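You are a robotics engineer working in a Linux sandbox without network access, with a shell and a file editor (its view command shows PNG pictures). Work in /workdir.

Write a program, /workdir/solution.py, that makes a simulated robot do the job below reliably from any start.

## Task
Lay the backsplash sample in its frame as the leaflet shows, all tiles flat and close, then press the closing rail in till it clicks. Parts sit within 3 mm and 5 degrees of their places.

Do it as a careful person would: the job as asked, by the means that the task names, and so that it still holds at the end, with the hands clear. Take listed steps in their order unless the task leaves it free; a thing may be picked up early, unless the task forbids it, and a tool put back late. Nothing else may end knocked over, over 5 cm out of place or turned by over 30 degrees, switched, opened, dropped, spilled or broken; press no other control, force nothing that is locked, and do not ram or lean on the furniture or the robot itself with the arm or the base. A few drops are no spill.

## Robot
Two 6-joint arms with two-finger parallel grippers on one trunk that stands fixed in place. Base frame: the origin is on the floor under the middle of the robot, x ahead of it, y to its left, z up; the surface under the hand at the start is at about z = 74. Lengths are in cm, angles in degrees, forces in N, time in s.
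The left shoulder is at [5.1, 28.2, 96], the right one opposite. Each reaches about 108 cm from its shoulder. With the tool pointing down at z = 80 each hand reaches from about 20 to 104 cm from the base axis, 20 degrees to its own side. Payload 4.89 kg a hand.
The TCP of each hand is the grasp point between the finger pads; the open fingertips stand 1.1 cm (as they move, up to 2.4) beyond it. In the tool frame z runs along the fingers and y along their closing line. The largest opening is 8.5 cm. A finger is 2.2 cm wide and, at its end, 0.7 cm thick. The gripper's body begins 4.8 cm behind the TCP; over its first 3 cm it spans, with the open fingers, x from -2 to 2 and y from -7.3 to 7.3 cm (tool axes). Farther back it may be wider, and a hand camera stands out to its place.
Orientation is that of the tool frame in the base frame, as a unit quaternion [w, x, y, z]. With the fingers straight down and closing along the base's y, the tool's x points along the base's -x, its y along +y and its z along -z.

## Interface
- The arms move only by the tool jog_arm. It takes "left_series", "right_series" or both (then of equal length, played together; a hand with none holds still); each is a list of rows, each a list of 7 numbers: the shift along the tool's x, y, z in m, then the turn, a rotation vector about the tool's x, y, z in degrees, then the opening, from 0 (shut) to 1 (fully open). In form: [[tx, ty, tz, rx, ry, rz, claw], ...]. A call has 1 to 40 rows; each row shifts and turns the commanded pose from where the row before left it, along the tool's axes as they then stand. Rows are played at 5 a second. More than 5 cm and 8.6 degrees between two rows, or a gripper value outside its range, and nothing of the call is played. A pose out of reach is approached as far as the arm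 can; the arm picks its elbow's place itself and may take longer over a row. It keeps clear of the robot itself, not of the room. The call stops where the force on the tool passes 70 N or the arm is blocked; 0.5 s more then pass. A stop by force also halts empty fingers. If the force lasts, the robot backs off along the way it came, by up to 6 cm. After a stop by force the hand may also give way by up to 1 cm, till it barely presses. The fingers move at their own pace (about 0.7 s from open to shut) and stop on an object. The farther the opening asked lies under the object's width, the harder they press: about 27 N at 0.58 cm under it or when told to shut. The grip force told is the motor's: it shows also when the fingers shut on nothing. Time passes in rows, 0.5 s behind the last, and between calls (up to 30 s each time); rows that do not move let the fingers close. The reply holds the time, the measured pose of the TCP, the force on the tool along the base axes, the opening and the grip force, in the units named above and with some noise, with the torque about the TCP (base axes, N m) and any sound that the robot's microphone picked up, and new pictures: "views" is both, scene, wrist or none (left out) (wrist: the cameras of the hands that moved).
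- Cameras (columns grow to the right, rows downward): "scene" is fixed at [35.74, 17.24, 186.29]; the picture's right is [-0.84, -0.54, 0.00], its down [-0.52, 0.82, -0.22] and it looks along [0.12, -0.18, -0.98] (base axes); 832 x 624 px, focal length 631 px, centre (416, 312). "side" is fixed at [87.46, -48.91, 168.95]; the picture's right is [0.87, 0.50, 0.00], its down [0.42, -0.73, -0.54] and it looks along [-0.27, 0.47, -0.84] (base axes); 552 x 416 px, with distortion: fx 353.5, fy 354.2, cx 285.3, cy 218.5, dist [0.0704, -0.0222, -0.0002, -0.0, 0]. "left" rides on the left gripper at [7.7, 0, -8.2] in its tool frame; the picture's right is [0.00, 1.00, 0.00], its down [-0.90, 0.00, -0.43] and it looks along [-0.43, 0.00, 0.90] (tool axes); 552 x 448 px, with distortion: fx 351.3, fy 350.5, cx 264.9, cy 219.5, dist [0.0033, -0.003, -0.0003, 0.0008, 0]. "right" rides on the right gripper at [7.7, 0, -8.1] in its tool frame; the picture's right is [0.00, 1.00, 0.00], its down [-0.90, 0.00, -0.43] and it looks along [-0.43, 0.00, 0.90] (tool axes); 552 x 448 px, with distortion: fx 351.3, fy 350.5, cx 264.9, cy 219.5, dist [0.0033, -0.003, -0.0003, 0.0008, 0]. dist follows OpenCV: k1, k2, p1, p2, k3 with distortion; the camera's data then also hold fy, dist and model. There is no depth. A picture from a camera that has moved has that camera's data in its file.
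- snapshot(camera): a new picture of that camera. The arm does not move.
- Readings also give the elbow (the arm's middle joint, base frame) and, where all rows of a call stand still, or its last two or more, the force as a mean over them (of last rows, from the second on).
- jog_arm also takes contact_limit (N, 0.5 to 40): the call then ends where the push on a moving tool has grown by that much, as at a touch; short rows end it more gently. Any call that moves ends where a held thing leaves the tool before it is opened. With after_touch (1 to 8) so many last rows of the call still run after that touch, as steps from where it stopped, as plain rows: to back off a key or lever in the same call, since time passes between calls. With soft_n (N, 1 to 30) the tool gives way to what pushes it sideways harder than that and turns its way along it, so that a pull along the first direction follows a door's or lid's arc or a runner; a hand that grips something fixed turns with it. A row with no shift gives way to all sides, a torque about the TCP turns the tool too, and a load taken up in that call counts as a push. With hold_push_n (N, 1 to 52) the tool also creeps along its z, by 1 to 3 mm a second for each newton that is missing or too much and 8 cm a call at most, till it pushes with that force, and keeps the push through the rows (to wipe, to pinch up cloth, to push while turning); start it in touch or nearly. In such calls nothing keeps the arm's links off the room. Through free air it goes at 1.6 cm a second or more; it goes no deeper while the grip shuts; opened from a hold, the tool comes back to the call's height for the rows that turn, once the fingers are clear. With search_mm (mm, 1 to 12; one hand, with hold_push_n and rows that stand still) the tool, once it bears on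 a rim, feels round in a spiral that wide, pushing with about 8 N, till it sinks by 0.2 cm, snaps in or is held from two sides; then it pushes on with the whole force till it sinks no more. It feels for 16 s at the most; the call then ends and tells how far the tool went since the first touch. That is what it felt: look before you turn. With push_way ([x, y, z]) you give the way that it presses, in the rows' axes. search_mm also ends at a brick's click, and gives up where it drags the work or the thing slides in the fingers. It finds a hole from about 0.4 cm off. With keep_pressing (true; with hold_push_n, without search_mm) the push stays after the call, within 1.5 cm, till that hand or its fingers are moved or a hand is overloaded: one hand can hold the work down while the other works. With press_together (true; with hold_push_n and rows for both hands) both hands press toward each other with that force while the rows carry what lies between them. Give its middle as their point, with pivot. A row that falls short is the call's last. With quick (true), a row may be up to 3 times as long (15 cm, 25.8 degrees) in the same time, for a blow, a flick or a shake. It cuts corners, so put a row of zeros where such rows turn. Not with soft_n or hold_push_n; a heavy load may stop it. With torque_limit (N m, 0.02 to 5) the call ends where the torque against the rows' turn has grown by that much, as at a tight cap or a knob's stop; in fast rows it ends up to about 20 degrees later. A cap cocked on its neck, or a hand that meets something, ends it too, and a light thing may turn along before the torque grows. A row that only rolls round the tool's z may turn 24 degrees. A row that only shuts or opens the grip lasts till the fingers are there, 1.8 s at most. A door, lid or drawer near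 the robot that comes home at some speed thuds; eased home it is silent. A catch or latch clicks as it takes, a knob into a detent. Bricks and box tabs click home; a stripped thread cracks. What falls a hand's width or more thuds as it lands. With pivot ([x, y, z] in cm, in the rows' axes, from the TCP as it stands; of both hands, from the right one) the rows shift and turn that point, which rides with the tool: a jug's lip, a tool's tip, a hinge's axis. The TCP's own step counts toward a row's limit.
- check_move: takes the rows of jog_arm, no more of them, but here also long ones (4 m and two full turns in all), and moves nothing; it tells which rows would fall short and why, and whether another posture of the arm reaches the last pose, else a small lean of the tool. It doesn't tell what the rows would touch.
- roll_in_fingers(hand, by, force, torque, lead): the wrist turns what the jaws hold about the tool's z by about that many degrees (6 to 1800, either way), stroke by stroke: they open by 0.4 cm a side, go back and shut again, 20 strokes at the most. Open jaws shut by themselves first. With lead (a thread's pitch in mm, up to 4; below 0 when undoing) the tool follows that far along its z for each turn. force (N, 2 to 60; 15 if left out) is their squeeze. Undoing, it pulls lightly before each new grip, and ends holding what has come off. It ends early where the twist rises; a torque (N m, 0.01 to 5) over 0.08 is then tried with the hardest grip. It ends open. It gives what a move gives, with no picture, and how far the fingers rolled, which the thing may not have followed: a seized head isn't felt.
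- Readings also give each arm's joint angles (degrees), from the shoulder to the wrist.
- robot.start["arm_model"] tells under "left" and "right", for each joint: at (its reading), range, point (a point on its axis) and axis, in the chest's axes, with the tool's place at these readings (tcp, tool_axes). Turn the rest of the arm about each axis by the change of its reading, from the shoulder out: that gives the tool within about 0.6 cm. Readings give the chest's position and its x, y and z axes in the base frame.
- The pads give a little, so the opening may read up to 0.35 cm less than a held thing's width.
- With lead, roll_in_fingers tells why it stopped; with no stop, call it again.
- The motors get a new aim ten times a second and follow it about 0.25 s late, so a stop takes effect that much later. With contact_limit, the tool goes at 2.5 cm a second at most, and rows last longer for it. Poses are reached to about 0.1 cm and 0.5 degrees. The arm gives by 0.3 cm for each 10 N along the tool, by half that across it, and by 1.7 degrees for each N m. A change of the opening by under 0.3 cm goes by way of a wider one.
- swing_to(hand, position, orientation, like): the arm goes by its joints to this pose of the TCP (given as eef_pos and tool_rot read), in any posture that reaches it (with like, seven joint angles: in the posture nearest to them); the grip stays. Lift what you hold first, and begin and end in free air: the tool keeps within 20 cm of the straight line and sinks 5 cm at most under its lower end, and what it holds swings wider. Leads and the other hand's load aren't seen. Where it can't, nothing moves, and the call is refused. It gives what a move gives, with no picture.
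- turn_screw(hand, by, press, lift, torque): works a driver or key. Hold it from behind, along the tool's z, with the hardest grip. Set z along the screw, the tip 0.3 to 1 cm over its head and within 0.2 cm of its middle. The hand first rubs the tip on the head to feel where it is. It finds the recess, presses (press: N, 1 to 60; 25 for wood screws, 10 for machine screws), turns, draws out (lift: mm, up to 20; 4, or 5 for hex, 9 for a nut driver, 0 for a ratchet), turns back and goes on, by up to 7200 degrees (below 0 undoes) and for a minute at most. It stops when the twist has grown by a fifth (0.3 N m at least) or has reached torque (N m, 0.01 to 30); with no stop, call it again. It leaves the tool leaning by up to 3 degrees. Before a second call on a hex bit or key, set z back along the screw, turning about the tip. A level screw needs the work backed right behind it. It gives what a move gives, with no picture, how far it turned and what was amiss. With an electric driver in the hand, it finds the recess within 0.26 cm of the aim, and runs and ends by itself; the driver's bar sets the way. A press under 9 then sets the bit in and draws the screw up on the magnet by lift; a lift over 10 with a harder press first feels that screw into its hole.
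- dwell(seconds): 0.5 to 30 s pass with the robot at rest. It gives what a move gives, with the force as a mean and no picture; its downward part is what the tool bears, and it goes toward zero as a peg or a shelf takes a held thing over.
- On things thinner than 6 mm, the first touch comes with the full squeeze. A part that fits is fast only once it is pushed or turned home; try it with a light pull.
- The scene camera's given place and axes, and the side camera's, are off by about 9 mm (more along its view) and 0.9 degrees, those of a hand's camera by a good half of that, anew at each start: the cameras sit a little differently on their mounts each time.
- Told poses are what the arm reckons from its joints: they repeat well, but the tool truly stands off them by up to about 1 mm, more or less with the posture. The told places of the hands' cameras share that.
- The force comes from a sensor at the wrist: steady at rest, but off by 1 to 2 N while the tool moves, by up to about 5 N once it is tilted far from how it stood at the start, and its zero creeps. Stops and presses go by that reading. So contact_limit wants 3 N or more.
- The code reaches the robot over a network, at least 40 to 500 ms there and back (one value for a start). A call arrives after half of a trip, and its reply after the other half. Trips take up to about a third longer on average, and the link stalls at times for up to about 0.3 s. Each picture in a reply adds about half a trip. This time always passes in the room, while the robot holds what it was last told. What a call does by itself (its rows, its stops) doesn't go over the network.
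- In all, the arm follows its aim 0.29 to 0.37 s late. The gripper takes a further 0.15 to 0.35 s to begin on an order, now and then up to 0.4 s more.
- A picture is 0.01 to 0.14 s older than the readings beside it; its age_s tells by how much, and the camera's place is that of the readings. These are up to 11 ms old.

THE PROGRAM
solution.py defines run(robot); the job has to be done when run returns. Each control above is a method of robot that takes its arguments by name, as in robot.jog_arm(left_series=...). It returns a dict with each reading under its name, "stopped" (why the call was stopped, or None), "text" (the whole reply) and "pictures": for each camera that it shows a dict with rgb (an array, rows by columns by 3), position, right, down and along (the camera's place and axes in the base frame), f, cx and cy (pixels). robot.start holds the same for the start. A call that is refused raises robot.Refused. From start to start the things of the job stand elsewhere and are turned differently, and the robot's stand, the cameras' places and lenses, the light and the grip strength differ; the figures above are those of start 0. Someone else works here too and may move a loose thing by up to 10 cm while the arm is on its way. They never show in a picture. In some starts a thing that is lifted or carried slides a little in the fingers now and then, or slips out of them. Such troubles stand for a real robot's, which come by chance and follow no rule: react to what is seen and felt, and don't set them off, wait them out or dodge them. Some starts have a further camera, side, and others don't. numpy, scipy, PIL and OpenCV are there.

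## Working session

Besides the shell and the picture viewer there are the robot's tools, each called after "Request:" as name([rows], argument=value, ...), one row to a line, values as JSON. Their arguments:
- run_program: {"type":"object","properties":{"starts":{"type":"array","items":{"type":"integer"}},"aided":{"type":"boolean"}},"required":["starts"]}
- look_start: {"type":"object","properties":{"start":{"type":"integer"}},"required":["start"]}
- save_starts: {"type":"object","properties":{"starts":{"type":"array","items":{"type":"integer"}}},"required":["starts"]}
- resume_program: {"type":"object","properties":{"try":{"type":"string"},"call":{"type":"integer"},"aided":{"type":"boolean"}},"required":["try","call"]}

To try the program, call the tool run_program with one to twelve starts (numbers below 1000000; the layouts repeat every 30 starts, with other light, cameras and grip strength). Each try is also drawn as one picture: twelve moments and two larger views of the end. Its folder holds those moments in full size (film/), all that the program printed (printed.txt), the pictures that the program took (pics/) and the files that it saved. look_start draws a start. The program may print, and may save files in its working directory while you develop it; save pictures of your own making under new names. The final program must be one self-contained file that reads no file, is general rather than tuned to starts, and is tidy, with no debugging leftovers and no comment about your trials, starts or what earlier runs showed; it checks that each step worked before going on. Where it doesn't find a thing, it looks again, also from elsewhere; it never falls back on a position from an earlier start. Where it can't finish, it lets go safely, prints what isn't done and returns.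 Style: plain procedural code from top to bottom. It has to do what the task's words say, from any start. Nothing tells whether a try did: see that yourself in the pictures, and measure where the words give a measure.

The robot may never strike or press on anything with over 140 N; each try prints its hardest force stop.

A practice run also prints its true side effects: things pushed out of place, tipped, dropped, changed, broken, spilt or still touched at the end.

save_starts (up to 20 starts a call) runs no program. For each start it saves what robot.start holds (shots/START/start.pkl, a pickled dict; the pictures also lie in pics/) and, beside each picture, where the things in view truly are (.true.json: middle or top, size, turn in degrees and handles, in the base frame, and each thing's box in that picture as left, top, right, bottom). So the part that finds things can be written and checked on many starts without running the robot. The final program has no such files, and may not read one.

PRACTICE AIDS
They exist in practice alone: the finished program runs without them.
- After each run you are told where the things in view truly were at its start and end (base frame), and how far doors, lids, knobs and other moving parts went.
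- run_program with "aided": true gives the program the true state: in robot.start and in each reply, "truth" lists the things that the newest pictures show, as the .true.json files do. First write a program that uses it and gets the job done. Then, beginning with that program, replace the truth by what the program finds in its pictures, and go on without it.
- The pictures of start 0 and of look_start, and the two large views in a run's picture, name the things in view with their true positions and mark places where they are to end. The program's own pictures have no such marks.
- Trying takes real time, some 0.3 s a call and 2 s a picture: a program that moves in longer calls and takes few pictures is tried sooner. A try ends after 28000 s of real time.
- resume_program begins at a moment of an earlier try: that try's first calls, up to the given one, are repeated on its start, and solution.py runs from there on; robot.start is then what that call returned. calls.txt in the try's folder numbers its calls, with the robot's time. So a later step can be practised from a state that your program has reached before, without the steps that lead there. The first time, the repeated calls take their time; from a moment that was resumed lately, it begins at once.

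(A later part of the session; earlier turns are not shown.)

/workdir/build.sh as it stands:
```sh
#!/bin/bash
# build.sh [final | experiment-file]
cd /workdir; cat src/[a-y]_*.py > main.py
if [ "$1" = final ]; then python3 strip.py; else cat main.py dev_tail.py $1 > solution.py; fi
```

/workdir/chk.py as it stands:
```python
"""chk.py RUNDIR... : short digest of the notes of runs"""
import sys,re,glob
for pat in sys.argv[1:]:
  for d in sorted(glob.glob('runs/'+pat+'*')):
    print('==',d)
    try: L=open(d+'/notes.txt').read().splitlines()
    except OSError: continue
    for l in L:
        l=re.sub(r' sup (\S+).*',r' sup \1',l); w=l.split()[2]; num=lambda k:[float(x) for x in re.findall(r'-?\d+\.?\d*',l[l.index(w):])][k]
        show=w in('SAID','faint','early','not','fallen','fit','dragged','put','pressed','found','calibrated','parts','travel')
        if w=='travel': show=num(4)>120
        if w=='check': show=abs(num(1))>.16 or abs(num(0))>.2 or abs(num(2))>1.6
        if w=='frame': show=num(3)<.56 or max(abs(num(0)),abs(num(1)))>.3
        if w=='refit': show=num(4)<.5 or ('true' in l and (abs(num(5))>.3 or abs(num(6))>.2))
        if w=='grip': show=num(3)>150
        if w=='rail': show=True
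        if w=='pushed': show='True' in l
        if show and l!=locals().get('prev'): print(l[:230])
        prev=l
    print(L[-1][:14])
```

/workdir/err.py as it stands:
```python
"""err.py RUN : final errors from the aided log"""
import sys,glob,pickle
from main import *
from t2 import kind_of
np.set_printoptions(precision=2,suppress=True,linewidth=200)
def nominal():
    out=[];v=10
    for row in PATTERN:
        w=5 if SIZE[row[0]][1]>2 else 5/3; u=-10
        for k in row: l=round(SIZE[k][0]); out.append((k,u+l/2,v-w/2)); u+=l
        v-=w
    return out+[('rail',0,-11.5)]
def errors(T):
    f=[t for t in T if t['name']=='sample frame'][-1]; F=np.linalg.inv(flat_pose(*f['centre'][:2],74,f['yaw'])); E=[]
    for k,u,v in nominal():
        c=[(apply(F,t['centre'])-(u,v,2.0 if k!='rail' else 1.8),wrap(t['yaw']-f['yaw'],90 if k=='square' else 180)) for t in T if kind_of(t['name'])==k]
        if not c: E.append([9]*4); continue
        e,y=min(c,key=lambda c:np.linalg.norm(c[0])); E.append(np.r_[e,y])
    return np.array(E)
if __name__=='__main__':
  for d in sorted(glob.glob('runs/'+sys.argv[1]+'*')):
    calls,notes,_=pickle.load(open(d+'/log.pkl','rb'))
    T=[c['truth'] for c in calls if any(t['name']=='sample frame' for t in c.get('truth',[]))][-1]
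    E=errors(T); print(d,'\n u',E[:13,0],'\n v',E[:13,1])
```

```bash
cd /workdir && cat fin.py && python3 fin.py <<'E'
478: 68.0 3.8 91|75.5 -1.1 91,75.3 8.9 -89,65.3 7.3 91,63.6 10.2 -89,65.5 -2.8 91,63.8 0.2 91,67.1 0.2 91,66.9 10.3 -89,70.2 11.2 1,60.3 8.6 -89,70.6 -3.7 1,70.3 3.7 91,60.5 -1.4 -89,79.5 4.0 -89
508: 68.0 3.8 91|75.5 -1.1 91,75.3 8.9 -89,65.3 7.3 91,63.6 10.2 -89,65.5 -2.8 91,63.8 0.2 91,67.1 0.2 91,66.9 10.3 -89,70.2 11.3 2,60.4 8.6 -89,70.5 -3.7 1,70.4 3.8 91,60.6 -1.4 -89,79.5 4.0 -89
471: 76.0 -2.0 -90|83.5 -7.1 90,68.5 3.1 -90,78.6 -5.6 -90,80.2 -8.6 90,78.6 4.5 -90,80.2 1.5 90,77.0 1.5 90,76.9 -8.6 90,73.6 5.5 -90,73.6 -2.0 -90,73.6 -9.5 0,68.6 -7.0 90,83.6 3.0 -90,64.5 -2.0 90
480: 67.3 -0.2 89|59.8 5.0 89,74.8 4.6 -90,64.7 3.4 89,63.1 6.4 89,64.5 -6.7 -91,63.0 -3.7 89,66.2 -3.7 89,66.4 6.4 -91,69.8 7.2 89,59.6 -5.1 89,69.5 -7.8 -1,69.6 -0.3 89,74.5 -5.4 89,78.8 -0.4 89
481: 66.8 -4.2 8|67.1 -6.6 8,72.7 -10.8 -172,69.9 -1.1 -172,72.7 0.9 -172,60.0 -2.6 -172,62.7 -0.5 -172,63.2 -3.8 8,73.1 -2.3 -172,74.6 -5.5 -172,60.7 2.6 8,59.7 -7.7 -82,62.8 -12.3 8,70.6 4.0 -172,68.4 -15.6 8
482: 70.8 6.1 -88|78.5 1.4 92,63.3 10.9 91,73.5 2.6 92,75.2 -0.3 -88,73.2 12.7 92,75.0 9.8 92,71.7 9.7 92,71.9 -0.4 92,68.2 13.6 -178,78.2 11.3 -88,68.6 -1.4 2,68.4 6.1 -89,63.5 1.0 92,59.3 5.8 91
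483: 67.8 -4.0 -89|60.4 0.9 -89,65.5 -4.0 91,70.5 -7.6 91,72.1 -10.5 91,70.4 2.5 -89,72.0 -0.5 -89,68.8 -0.5 91,68.8 -10.6 90,65.5 -11.5 1,75.3 1.1 -89,65.4 3.5 1,75.4 -8.9 91,60.4 -9.1 -89,56.3 -4.2 -89
484: 76.6 4.9 -94|83.8 -0.5 86,74.3 5.2 -94,79.0 1.2 -94,80.4 -1.9 -94,79.7 11.3 -94,81.1 8.2 -94,77.9 8.4 86,77.1 -1.6 -94,74.8 12.7 -95,84.6 9.4 86,73.7 -2.4 175,69.6 10.6 86,68.9 0.6 86,65.2 5.8 86
485: 70.4 8.0 -79|68.1 7.7 101,64.1 1.8 -78,73.9 12.3 101,75.8 2.4 -79,71.7 14.9 101,73.6 5.1 101,70.7 11.7 101,72.6 1.9 -79,66.6 15.0 101,76.8 14.4 -79,69.5 0.3 -169,62.2 11.6 -79,78.7 4.6 -79,59.1 5.8 -79
486: 62.6 4.1 -87|70.4 -0.5 -87,55.0 8.7 -88,65.4 0.7 93,67.2 -2.3 -87,64.9 10.7 -87,66.7 7.8 93,63.4 7.7 -87,63.9 -2.4 -87,60.6 -3.6 -178,55.4 -1.3 93,59.9 11.5 -178,60.3 4.0 -88,69.9 9.5 93,51.1 3.6 93
E
python3 chk.py 033 | cut -c1-170 | grep -v "calibrated\|found \[\| frame \[" | head -150
```

```text
"""fin.py < lines 'start: fx fy fyaw | x y yaw ...' in the order of the reply's end listing"""
import sys
from err import *
K='stone stone black amber slate black copper pearl square stone square stone stone rail'.split()
for l in sys.stdin:
    if not l.strip(): continue
    s,r=l.split(':'); a=np.array(r.replace('|',' ').replace(',',' ').split(),float).reshape(-1,3)
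    F=np.linalg.inv(flat_pose(*a[0,:2],0,a[0,2])); E=[]; used=set()
    for k,u,v in nominal():
        c=[(apply(F,(*p[:2],0))[:2]-(u,v),wrap(p[2]-a[0,2],90 if k=='square' else 180),i) for i,(kk,p) in enumerate(zip(K,a[1:])) if kk==k]
        e,y,i=min(c,key=lambda c:np.linalg.norm(c[0])); used.add(i); E.append((*e,np.linalg.norm(e),y))
    E=np.array(E); print(s,len(used),'max off %.2f'%E[:,2].max(),'max yaw %.0f'%abs(E[:,3]).max(),'mean uv',E[:13,:2].mean(0),'v by row',[float(round(E[i,1].mean(),2)) for i in ([0,1],[2,3],[4,5],[6,7],[8,9,10],[11,12])])
478 14 max off 0.25 max yaw 0 mean uv [-0.05  0.12] v by row [0.1, 0.11, 0.13, 0.14, 0.13, 0.1]
508 14 max off 0.17 max yaw 1 mean uv [-0.03  0.1 ] v by row [0.0, 0.11, 0.13, 0.14, 0.13, 0.1]
471 14 max off 0.17 max yaw 0 mean uv [0.02 0.08] v by row [0.05, 0.03, 0.1, 0.12, 0.1, 0.05]
480 14 max off 0.22 max yaw 1 mean uv [-0.02  0.15] v by row [0.1, 0.11, 0.17, 0.19, 0.17, 0.15]
481 14 max off 0.17 max yaw 0 mean uv [-0.03  0.09] v by row [0.09, 0.07, 0.08, 0.12, 0.08, 0.09]
482 14 max off 0.20 max yaw 1 mean uv [-0.03  0.09] v by row [0.05, 0.08, 0.1, 0.12, 0.1, 0.1]
483 14 max off 0.23 max yaw 1 mean uv [0.03 0.12] v by row [0.05, 0.06, 0.17, 0.14, 0.17, 0.1]
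484 14 max off 0.23 max yaw 1 mean uv [-0.09  0.13] v by row [0.11, 0.1, 0.15, 0.17, 0.15, 0.12]
485 14 max off 0.23 max yaw 1 mean uv [-0.07  0.11] v by row [0.0, 0.08, 0.09, 0.16, 0.15, 0.14]
486 14 max off 0.20 max yaw 1 mean uv [0.02 0.12] v by row [0.06, 0.11, 0.13, 0.14, 0.16, 0.09]
== runs/033_start471
#49 t95 parts 14 [] square(85,19)0.67 stone(96,26)0.74 stone(71,21)0.76 stone(56,17)0.83 rail(87,-32)0.89 square(98,-32)0.91 black(57,-21)0.93 stone(87,43)0.99 stone(57,4
#70 t166 grip stone [96.   25.75 74.  ] 231.25 left [2. 0.] 6.98 0.0
#80 t187 put down stone [70. 22. 74.] -0.01 (9.98, 4.98, 1.2) False
#288 t603 early [-0.47  0.01  1.42 -0.08  8.52 -0.05] 
#292 t617 put down square [ 76. -26.  74.] 0.42 (4.98, 4.98, 1.2) False
#327 t685 SAID stopped in row 10 (left hand): the held thing left the tool; the commanded pose is now the measured one
#334 t702 fallen stone [60.41 27.21 78.96]
#334 t702 fit fallen [58.4 34.9 74. ]4.98 0.92 [58.4 34.9 74. ]4.98 0.92 [58.4 34.9 74. ]4.98 0.92
#390 t826 rail at [-0.04 -0.01  0.51  0.41  0.09  0.12] None
#395 t836 SAID heard: snap
#397 t839 pressed 0 0.07 ['heard: snap']
#397 t839 pres
== runs/033_start478
#49 t109 parts 13 ['stone'] square(60,32)0.73 black(41,-18)0.84 stone(97,33)0.87 black(48,-8)0.88 stone(86,40)0.93 stone(71,26)0.95 square(91,-29)0.95 stone(56,50)0.97 am
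#62 t163 parts 13 ['stone'] square(60,32)0.74 stone(98,33)0.82 black(41,-18)0.87 square(91,-29)0.90 stone(86,40)0.91 stone(71,26)0.93 black(49,-8)0.95 stone(56,50)0.96 ra
#84 t224 parts 13 ['stone'] square(60,32)0.72 black(41,-18)0.85 stone(97,33)0.86 stone(70,26)0.90 stone(86,40)0.93 stone(56,50)0.95 square(91,-29)0.96 slate(45,-34)1.00 b
#84 t224 faint stone (49.7,33.0)0.60 (82.8,-23.5)0.51 (92.1,-51.5)0.28 (33.9,37.1)0.25
#189 t501 fallen slate [ 44.77 -33.84  74.  ]
#189 t501 fit fallen [ 45.8 -42.6  74. ]1.63 0.98 [ 45.8 -42.6  74. ]1.63 0.98 [ 45.8 -42.6  74. ]1.63 0.98
#349 t877 SAID stopped in row 9 (left hand): the held thing left the tool; the commanded pose is now the measured one
#356 t894 fallen stone [87.67 26.22 78.86]
#356 t894 fit fallen [91.2 33.  74. ]4.98 0.95 [91.2 33.  74. ]4.98 0.95 [91.2 33.  74. ]4.98 0.95
#412 t1029 rail at [   0.02   -0.03    1.38    0.36   -0.37 -179.81] stopped in row 15 (right hand): the force on the tool changed by as much as was asked; the commanded 
#413 t1032 SAID heard: snap
#413 t1032 rail at [  0.     0.06   0.53   1.44   0.04 179.88] stopped in row 2 (right hand): it sank and bears again, or is held from two sides; the commanded pose is no
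#420 t1047 pressed 0 0.02 ['heard: snap']
#420 t1047 pre
== runs/033_start480
#49 t97 parts 14 [] rail(74,-26)0.76 black(44,-25)0.89 stone(42,12)0.92 stone(44,-2)0.96 square(47,40)0.98 stone(74,19)0.98 square(60,-39)0.99 stone(84,34)0.99 amber(44,-
#77 t189 SAID stopped in row 9 (left hand): the held thing left the tool; the commanded pose is now the measured one
#84 t204 fallen stone [52.31  8.65 78.92]
#84 t204 fit fallen [46. 11. 74.]4.98 0.84 [46. 11. 74.]4.98 0.84 [46. 11. 74.]4.98 0.84
#345 t779 grip rail [ 74.   -26.25  75.6 ] 193.95 right [0. 0.] 4.8 0.55
#358 t812 rail at [  -0.01   -0.06    0.92    0.61   -0.25 -179.85] stopped in row 20 (right hand): the force on the tool changed by as much as was asked; the commanded p
#359 t819 rail at [  -0.09   -0.01    0.55   -1.29   -0.89 -179.44] stopped in row 2 (right hand): it sank and bears again, or is held from two sides; the commanded pose 
#366 t834 pressed 0 0.59 []
#373 t849 fallen rail [78.9  -0.28 75.38]
#373 t849 fit fallen [78.9 -0.3 76.1]2.8 0.76 [78.9 -0.3 76.1]2.8 0.74 [78.9 -0.3 76.1]2.8 0.74
#373 t849 grip rail [78.87 -0.3  76.15] 242.27 left [0. 0.] 4.8 42.32
#386 t885 rail at [  0.04  -0.1    0.94  -1.02   0.25 179.9 ] stopped in row 20 (left hand): the force on the tool changed by as much as was asked; the commanded pose now
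#387 t895 rail at [  -0.15   -0.01    0.44    0.11    2.67 -179.52] stopped in row 2 (left hand): it sank and bears again, or is held from two sides; the commanded pose i
#392 t907 SAID heard: snap
#394 t910 pressed 0 0.06 ['heard: snap']
#394 t910 pres
== runs/033_start481
#49 t100 parts 12 ['stone', 'stone'] black(42,-25)0.67 rail(78,-32)0.73 square(42,-38)0.85 copper(37,-8)0.88 square(86,38)0.94 stone(64,17)0.96 slate(62,-44)0.96 stone(77
#62 t152 parts 12 ['stone', 'stone'] rail(78,-32)0.69 square(42,-38)0.72 slate(62,-44)0.79 black(42,-25)0.82 square(86,38)0.93 stone(64,17)0.93 stone(77,20)0.95 copper(37
#84 t209 parts 12 ['stone', 'stone'] rail(78,-32)0.69 black(42,-25)0.78 square(42,-38)0.80 slate(62,-44)0.90 stone(64,17)0.95 copper(37,-8)0.95 stone(77,20)0.96 square(86
#84 t209 faint stone (33.2,22.8)0.72 (38.3,7.7)0.55 (54.1,-52.4)0.31 (84.4,-58.9)0.30
#84 t209 faint stone (38.3,7.7)0.55 (54.1,-52.4)0.31 (84.4,-58.9)0.30 (87.0,-61.6)0.26
#315 t729 fallen square [86.32 38.01 74.  ]
#315 t729 fit fallen [82.9 45.7 74. ]4.98 0.90 [82.9 45.7 74. ]4.98 0.90 [82.9 45.7 74. ]4.98 0.90
#395 t902 rail at [ 0.04 -0.    0.59  0.12  0.11 -0.05] None
#400 t913 SAID heard: snap
#402 t916 pressed 0 0.02 ['heard: snap']
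#402 t916 pres
== runs/033_start482
#49 t96 parts 14 [] rail(83,-23)0.70 stone(61,25)0.72 square(76,-38)0.72 stone(53,28)0.80 stone(72,26)0.91 square(44,37)0.93 stone(88,36)0.95 slate(46,8)0.96 stone(62,40)
#56 t141 SAID stopped in row 13 (left hand): the held thing left the tool; the commanded pose is now the measured one
#63 t155 fallen stone [76.43 10.72 78.96]
#63 t155 fit fallen [75.1 14.9 76.4]4.98 0.96 [75.1 14.9 76.4]4.98 0.96 [90.4 11.9 74. ]4.98 0.36
#73 t182 put down stone [74. 28. 74.] 0.04 (9.98, 4.98, 1.2) False
#324 t693 SAID stopped in row 8 (left hand): the held thing left the tool; the commanded pose is now the measured one
#331 t710 fallen stone [62.23 31.68 78.99]
#331 t710 fit fallen [62.5 37.7 74. ]4.98 0.83 [62.5 37.7 74. ]4.98 0.83 [62.5 37.7 74. ]4.98 0.83
#387 t831 rail at [-0.01  0.04  0.83  0.09  0.4  -0.07] stopped in row 20 (right hand): the force on the tool changed by as much as was asked; the commanded pose now lies
#388 t839 rail at [ 0.06 -0.05  0.51  0.48 -0.49  0.25] stopped in row 2 (right hand): it sank and bears again, or is held from two sides; the commanded pose is now the m
#393 t850 SAID heard: snap
#395 t853 pressed 0 0.03 ['heard: snap']
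#395 t853 pres
== runs/033_start483
#49 t104 parts 14 [] black(34,-19)0.58 rail(78,-35)0.70 square(84,27)0.91 stone(62,16)0.94 stone(38,11)0.96 square(46,-18)0.97 stone(58,41)1.00 stone(48,24)1.00 amber(56,
#62 t158 parts 13 ['black'] rail(78,-35)0.68 square(83,27)0.89 stone(62,16)0.91 stone(58,41)0.96 square(46,-18)0.97 stone(38,10)0.98 stone(48,24)0.99 amber(56,-34)1.01 st
#84 t218 parts 14 [] rail(78,-35)0.64 black(34,-19)0.65 square(83,27)0.93 square(46,-18)0.95 stone(58,41)0.96 stone(38,10)0.97 stone(48,24)0.98 stone(62,16)0.98 amber(56,
#91 t264 SAID stopped in row 6 (left hand): the held thing left the tool; the commanded pose is now the measured one
#98 t280 fallen stone [61.6  16.05 78.99]
#98 t280 fit fallen [61.5 16.1 74. ]4.98 0.84 [61.5 16.1 74. ]4.98 0.84 [61.5 16.1 74. ]4.98 0.84
#233 t580 SAID stopped in row 6 (right hand): the held thing left the tool; the commanded pose is now the measured one
#240 t595 fallen copper [ 71.97 -31.76  78.97]
#240 t595 fit fallen [ 71.7 -31.8  74. ]1.63 0.92 [ 71.7 -31.8  74. ]1.63 0.92 [ 71.7 -31.8  74. ]1.63 0.92
#315 t761 early [ 0.52  0.06  0.68 -0.   -0.34 -0.03] 
#319 t774 put down stone [38. 10. 74.] 0.69 (9.98, 4.98, 1.2) False
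#424 t1005 rail at [ 0.01  0.02  0.77  0.    0.01 -0.13] stopped in row 20 (right hand): the force on the tool changed by as much as was asked; the commanded pose now lie
#425 t1014 rail at [ 0.1  -0.05  0.41  1.78  0.32  0.12] stopped in row 2 (right hand): it sank and bears again, or is held from two sides; the commanded pose is now the 
#430 t1025 SAID heard: snap
#432 t1028 pressed 0 0.02 ['heard: snap']
#432 t1028 pre
== runs/033_start484
#49 t99 parts 14 [] rail(87,-24)0.82 slate(46,-10)0.90 stone(100,46)0.90 stone(58,16)0.94 amber(50,4)0.97 square(47,-28)0.97 stone(52,30)0.97 square(47,41)0.97 stone(86,2
#151 t339 fallen slate [ 45.6  -10.35  74.  ]
#151 t339 fit fallen [48.  -4.5 74. ]1.63 0.75 [48.  -4.5 74. ]1.63 0.74 [48.  -4.5 74. ]1.63 0.74
#179 t400 SAID stopped in row 1 (right hand): the held thing left the tool; the commanded pose is now the measured one
#185 t413 fallen black [ 64.21 -25.37  78.96]
#185 t413 fit fallen [ 60.6 -25.9  74. ]1.2 0.71 [ 60.6 -25.9  74. ]1.2 0.71 [ 60.5 -25.8  74. ]1.2 0.69
#305 t671 early [-0.46 -0.04  1.4   0.02  8.61  0.18] 
#309 t686 put down square [ 48. -28.  74.] 0.4 (4.98, 4.98, 1.2) False
#344 t759 SAID stopped in row 10 (left hand): the held thing left the tool; the commanded pose is now the measured one
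#351 t773 fallen stone [68.33 24.66 78.86]
#351 t773 fit fallen [68.  36.7 74. ]4.98 0.98 [68.  36.7 74. ]4.98 0.98 [68.  36.7 74. ]4.98 0.98
#379 t836 SAID stopped in row 11 (left hand): the held thing left the tool; the commanded pose is now the measured one
#386 t854 fallen stone [84.36 24.73 78.73]
#386 t854 fit fallen [92.  35.4 74. ]4.98 1.00 [92.  35.4 74. ]4.98 1.00 [92.  35.4 74. ]4.98 1.00
#393 t872 SAID stopped in row 9 (left hand): the held thing left the tool; the commanded pose is now the measured one
#400 t890 fallen stone [80.22 19.11 78.77]
#400 t890 fit fallen [87.4 29.  74. ]4.98 0.91 [87.4 29.  74. ]4.98 0.91 [87.4 29.  74. ]4.98 0.91
#436 t972 rail at [-0.    0.01  0.53  0.32  0.01 -0.14] None
#441 t983 SAID heard: snap
#443 t986 pressed 0 0.08 ['heard: snap']
#443 t986 pres
== runs/033_start485
#49 t111 parts 14 [] rail(82,-27)0.68 stone(87,33)0.86 stone(71,30)0.88 black(49,3)0.91 stone(49,31)0.92 square(56,-20)0.96 stone(57,52)0.97 copper(65,-15)0.97 pearl(46,-
#234 t579 early [ 0.54  0.03  0.59  0.09  0.18 -0.08] 
#238 t593 put down square [80. 34. 74.] 0.59 (4.98, 4.98, 1.2) False
#315 t770 SAID stopped in row 6 (left hand): the held thing left the tool; the commanded pose is now the measured one
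#322 t787 fallen stone [70.93 43.5  78.9 ]
#322 t787 fit fallen [70.9 43.5 74. ]4.98 0.84 [70.9 43.5 74. ]4.98 0.84 [70.9 43.5 74. ]4.98 0.84
#353 t863 early [-0.47  0.01  1.5   0.02  3.97 -0.27] 
#357 t878 put down stone [58. 36. 74.] 0.57 (9.98, 4.98, 1.2) False
#399 t974 rail at [ 0.02 -0.02  0.72  0.01  0.08  0.2 ] None
#400 t992 rail at [ 0.47 -0.33  0.51  1.39  0.93  2.57] None
#406 t1004 pressed 0 0.71 []
#413 t1020 fallen rail [59.11  6.23 75.38]
#413 t1020 fit fallen [59.   5.8 75.8]2.8 0.85 [59.   5.8 75.8]2.8 0.85 [59.   5.8 75.8]2.8 0.85
#426 t1061 put down rail [48.   0.  74.9] 0.01 (24, 2.8, 1.6) False
#441 t1094 rail at [-0.02 -0.06  1.06  0.13  0.48  0.24] stopped in row 20 (left hand): the force on the tool changed by as much as was asked; the commanded pose now lies
#442 t1105 rail at [ 0.42 -0.06  0.47  0.85 -0.56  0.81] stopped in row 2 (left hand): it sank and bears again, or is held from two sides; the commanded pose is now the m
#447 t1117 SAID heard: snap
#449 t1120 pressed 0 0.03 ['heard: snap']
#449 t1120 pre
== runs/033_start486
#49 t107 parts 14 [] rail(76,-27)0.74 black(45,-24)0.80 square(90,36)0.93 stone(39,16)0.94 square(42,-12)0.96 stone(60,25)0.98 stone(73,27)0.99 stone(68,39)0.99 amber(35,
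#56 t153 SAID stopped in row 8 (left hand): the held thing left the tool; the commanded pose is now the measured one
#63 t168 fallen stone [68.09  9.22 78.93]
#63 t168 fit fallen [71.  19.9 75.6]4.98 0.99 [71.  19.9 75.6]4.98 0.99 [71.  19.9 75.6]4.98 0.88
#73 t197 put down stone [72. 24. 74.] -0.03 (9.98, 4.98, 1.2) False
#107 t266 early [-0.45  0.01  1.59  0.01  4.25  0.1 ] 
#111 t279 put down stone [58. 26. 74.] 0.65 (9.98, 4.98, 1.2) False
#130 t321 fallen stone [57.95 25.96 74.  ]
#130 t321 fit fallen [49.2 26.4 74. ]4.98 0.87 [49.2 26.4 74. ]4.98 0.85 [67.3 38.5 75.2]4.98 0.54
#336 t784 early [-0.47 -0.01  1.68 -0.06  8.68  0.15] 
#340 t798 put down square [78. 36. 74.] 0.67 (4.98, 4.98, 1.2) False
#399 t927 early [-0.45 -0.03  1.58 -0.07  4.15 -0.22] 
#403 t942 put down stone [70. 36. 74.] 0.58 (9.98, 4.98, 1.2) False
#444 t1036 rail at [-0.01 -0.04  0.82  0.08 -0.01  0.22] stopped in row 19 (right hand): the force on the tool changed by as much as was asked; the commanded pose now lie
#445 t1045 rail at [0.12 0.02 0.31 2.43 0.03 0.22] stopped in row 2 (right hand): it sank and bears again, or is held from two sides; the commanded pose is now the measur
#450 t1057 SAID heard: snap
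#452 t1060 pressed 0 0.05 ['heard: snap']
#452 t1060 pre
== runs/033_start508
```

```bash
cd /workdir && cp -r src src_v4 && cat strip.py && ./build.sh final && wc -l solution.py && awk 'length>120' solution.py && grep -n "note(\|checkpoint\|true_step\|open(\|pickle\|truth\|/workdir\|DEV" solution.py; python3 - <<'E'
import ast,re
s=open('/workdir/solution.py').read(); t=ast.parse(s)
names=[n.name for n in t.body if isinstance(n,(ast.FunctionDef,ast.ClassDef))]+[x.id for n in t.body if isinstance(n,ast.Assign) for tt in n.targets for x in ast.walk(tt) if isinstance(x,ast.Name)]
print('unused:',[n for n in names if len(re.findall(r'\b'+n+r'\b',s))<2])
for f in [n for n in t.body if isinstance(n,ast.FunctionDef)]:
    st={x.id for x in ast.walk(f) if isinstance(x,ast.Name) and isinstance(x.ctx,ast.Store)}|{a.arg for a in f.args.args}
    ld={x.id for x in ast.walk(f) if isinstance(x,ast.Name) and isinstance(x.ctx,ast.Load)}
    u=st-ld-{'_'}
    if u: print(f.name,u)
E
python3 -c "import solution"; grep -n "#" solution.py; sed -n '/^def is_holder/,/^def follow_frame/p' solution.py; md5sum solution.py
```

```text
import re
out = []
for line in open('main.py'):
    if re.match(r'\s*(if options: )?(note|checkpoint)\(', line): continue
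    out.append(line)
open('solution.py', 'w').write(''.join(out))
1467 solution.py
unused: ['run']
edge_maps {'change'}
19:# The frame: board, header, two side walls and label, each a box given by its low and its high corner.
31:# Weights on log red, green and blue that make a part stand out brighter than the blue table and its shadows.
36:# Each kind's log red over the table's, log red - green and log blue - red; and the edge score of a clear find.
45:# The leaflet's rows from the label on, each from left to right.
51:# ---------------------------------------------------------------- poses
144:# ---------------------------------------------------------------- pictures
206:# ---------------------------------------------------------------- fitting boxes to the edges in pictures
382:# ---------------------------------------------------------------- finding things on the table
517:# ---------------------------------------------------------------- moving the arms
524:# Balls round the fingers, the gripper and its camera (tool axes), then the radii of these and of the wrist's three.
692:# ---------------------------------------------------------------- looking round
694:# Where the left hand looks from (x, y, height over the table, lean); the right hand mirrors it.
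1031:# ---------------------------------------------------------------- picking up and putting down
1250:# ---------------------------------------------------------------- laying tiles
1359:# ---------------------------------------------------------------- the closing rail
1414:# ---------------------------------------------------------------- the job
def is_holder(views, part):
    """Whether what looks like a stone tile is the rail's holder, which is as wide but a little longer."""
    if part.kind != "stone" or not part.flat:
        return False
    shares = []
    for boxes in (body_of(part), HOLDER[None]):
        shape = make_shape(boxes, LIGHT)
        pose = search_pose(views, shape, part.pose, step_grid((0, 1.0, 0.1), (1, 0.4, 0.1)))
        shares.append(share_found(fit_pose(views, shape, pose, (0.5, 0.5, 0, 0, 0, 3), (3, 2))[1]))
    return shares[1] > shares[0] + 0.12


def missing_kinds(job):
    """The kinds of the parts that are neither laid nor known to lie about, the broadest first."""
    missing = Counter(place.kind for place in PLACES) - Counter(part.kind for part in job.laid + job.loose)
    return sorted(missing.elements(), key=lambda kind: -SIZE[kind][0] * SIZE[kind][1])


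def take_stock(job, views):
    """Note where the parts that are not yet laid lie on the table. True if the pictures show all of them plainly."""
    job.loose = []
    wanted, grid = missing_kinds(job), table_grid(MAP_LOW, MAP_HIGH, 0.25)
    bare, guesses = bare_table(views), {}
    for kinds, foot in ((set(wanted) - {"rail"}, TABLE), (set(wanted) & {"rail"}, TABLE + RAIL_FOOT)):
        if kinds:
            guesses.update(outline_guesses(views, grid, sorted(kinds), foot))
    rated = []
    for kind in guesses:
        for score, pose in guesses[kind]:
            colour = colour_of(views, kind, pose)
            score = score / CLEAREST[kind] - colour_misfit(kind, colour) - doubt_about(job, pose)
            score -= 0.8 * max(0.7 - bare_round(bare, kind, pose), 0)
            if score > 0.5:
                rated.append(make_part(kind, pose, score=score, brightness=colour[0], flat=True))
    for part in sorted(rated, key=lambda part: -part.score):
        alike = GREYS if part.kind in GREYS else (part.kind,)
        if sum(kind in alike for kind in wanted) > sum(other.kind in alike for other in job.loose):
            job.loose += [part] if lies_free(job, part) and not is_holder(views, part) else []
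    greys = sorted((part for part in job.loose if part.kind in GREYS), key=lambda part: part.brightness)
    if len(greys) == 2:
        greys[0].kind, greys[1].kind = GREYS
    return not missing_kinds(job) and all(part.score > 0.6 for part in job.loose)


def find_faint(job, views, kind):
    """Look for a part by its rim alone, as a patch of light can wash out its colour and half of its outline."""
    foot, usually_bare = (TABLE + RAIL_FOOT, 0.4) if kind == "rail" else (TABLE, 0.8)
    bare, parts = bare_table(views, glare=0.7), []
    for _, pose in outline_guesses(views, table_grid(MAP_LOW, MAP_HIGH, 0.25), [kind], foot, 40, faint=True)[kind]:
        part = make_part(kind, pose, flat=True)
        doubt = doubt_about(job, pose) + 1.5 * max(usually_bare - bare_round(bare, kind, pose), 0)
        if doubt < 0.5 and lies_free(job, part):
            shape = make_shape(body_of(part), TINT[kind], outline=False, rims=True)
            part.pose, support = fit_pose(views, shape, pose, (0.3, 0.3, 0, 0, 0, 2), (3, 2))
            part.score = (share_found(support) + found_both_ways(support, 1)) / 2 - doubt
            parts.append(part)
    parts = [part for part in parts if part.score > 0.48 and not is_holder(views, part)]
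    job.loose += sorted(parts, key=lambda part: part.score)[-1:]


def follow_frame(job, views, others):
1310f6ca5562b3650dcb6e8cb0a40728  solution.py
```

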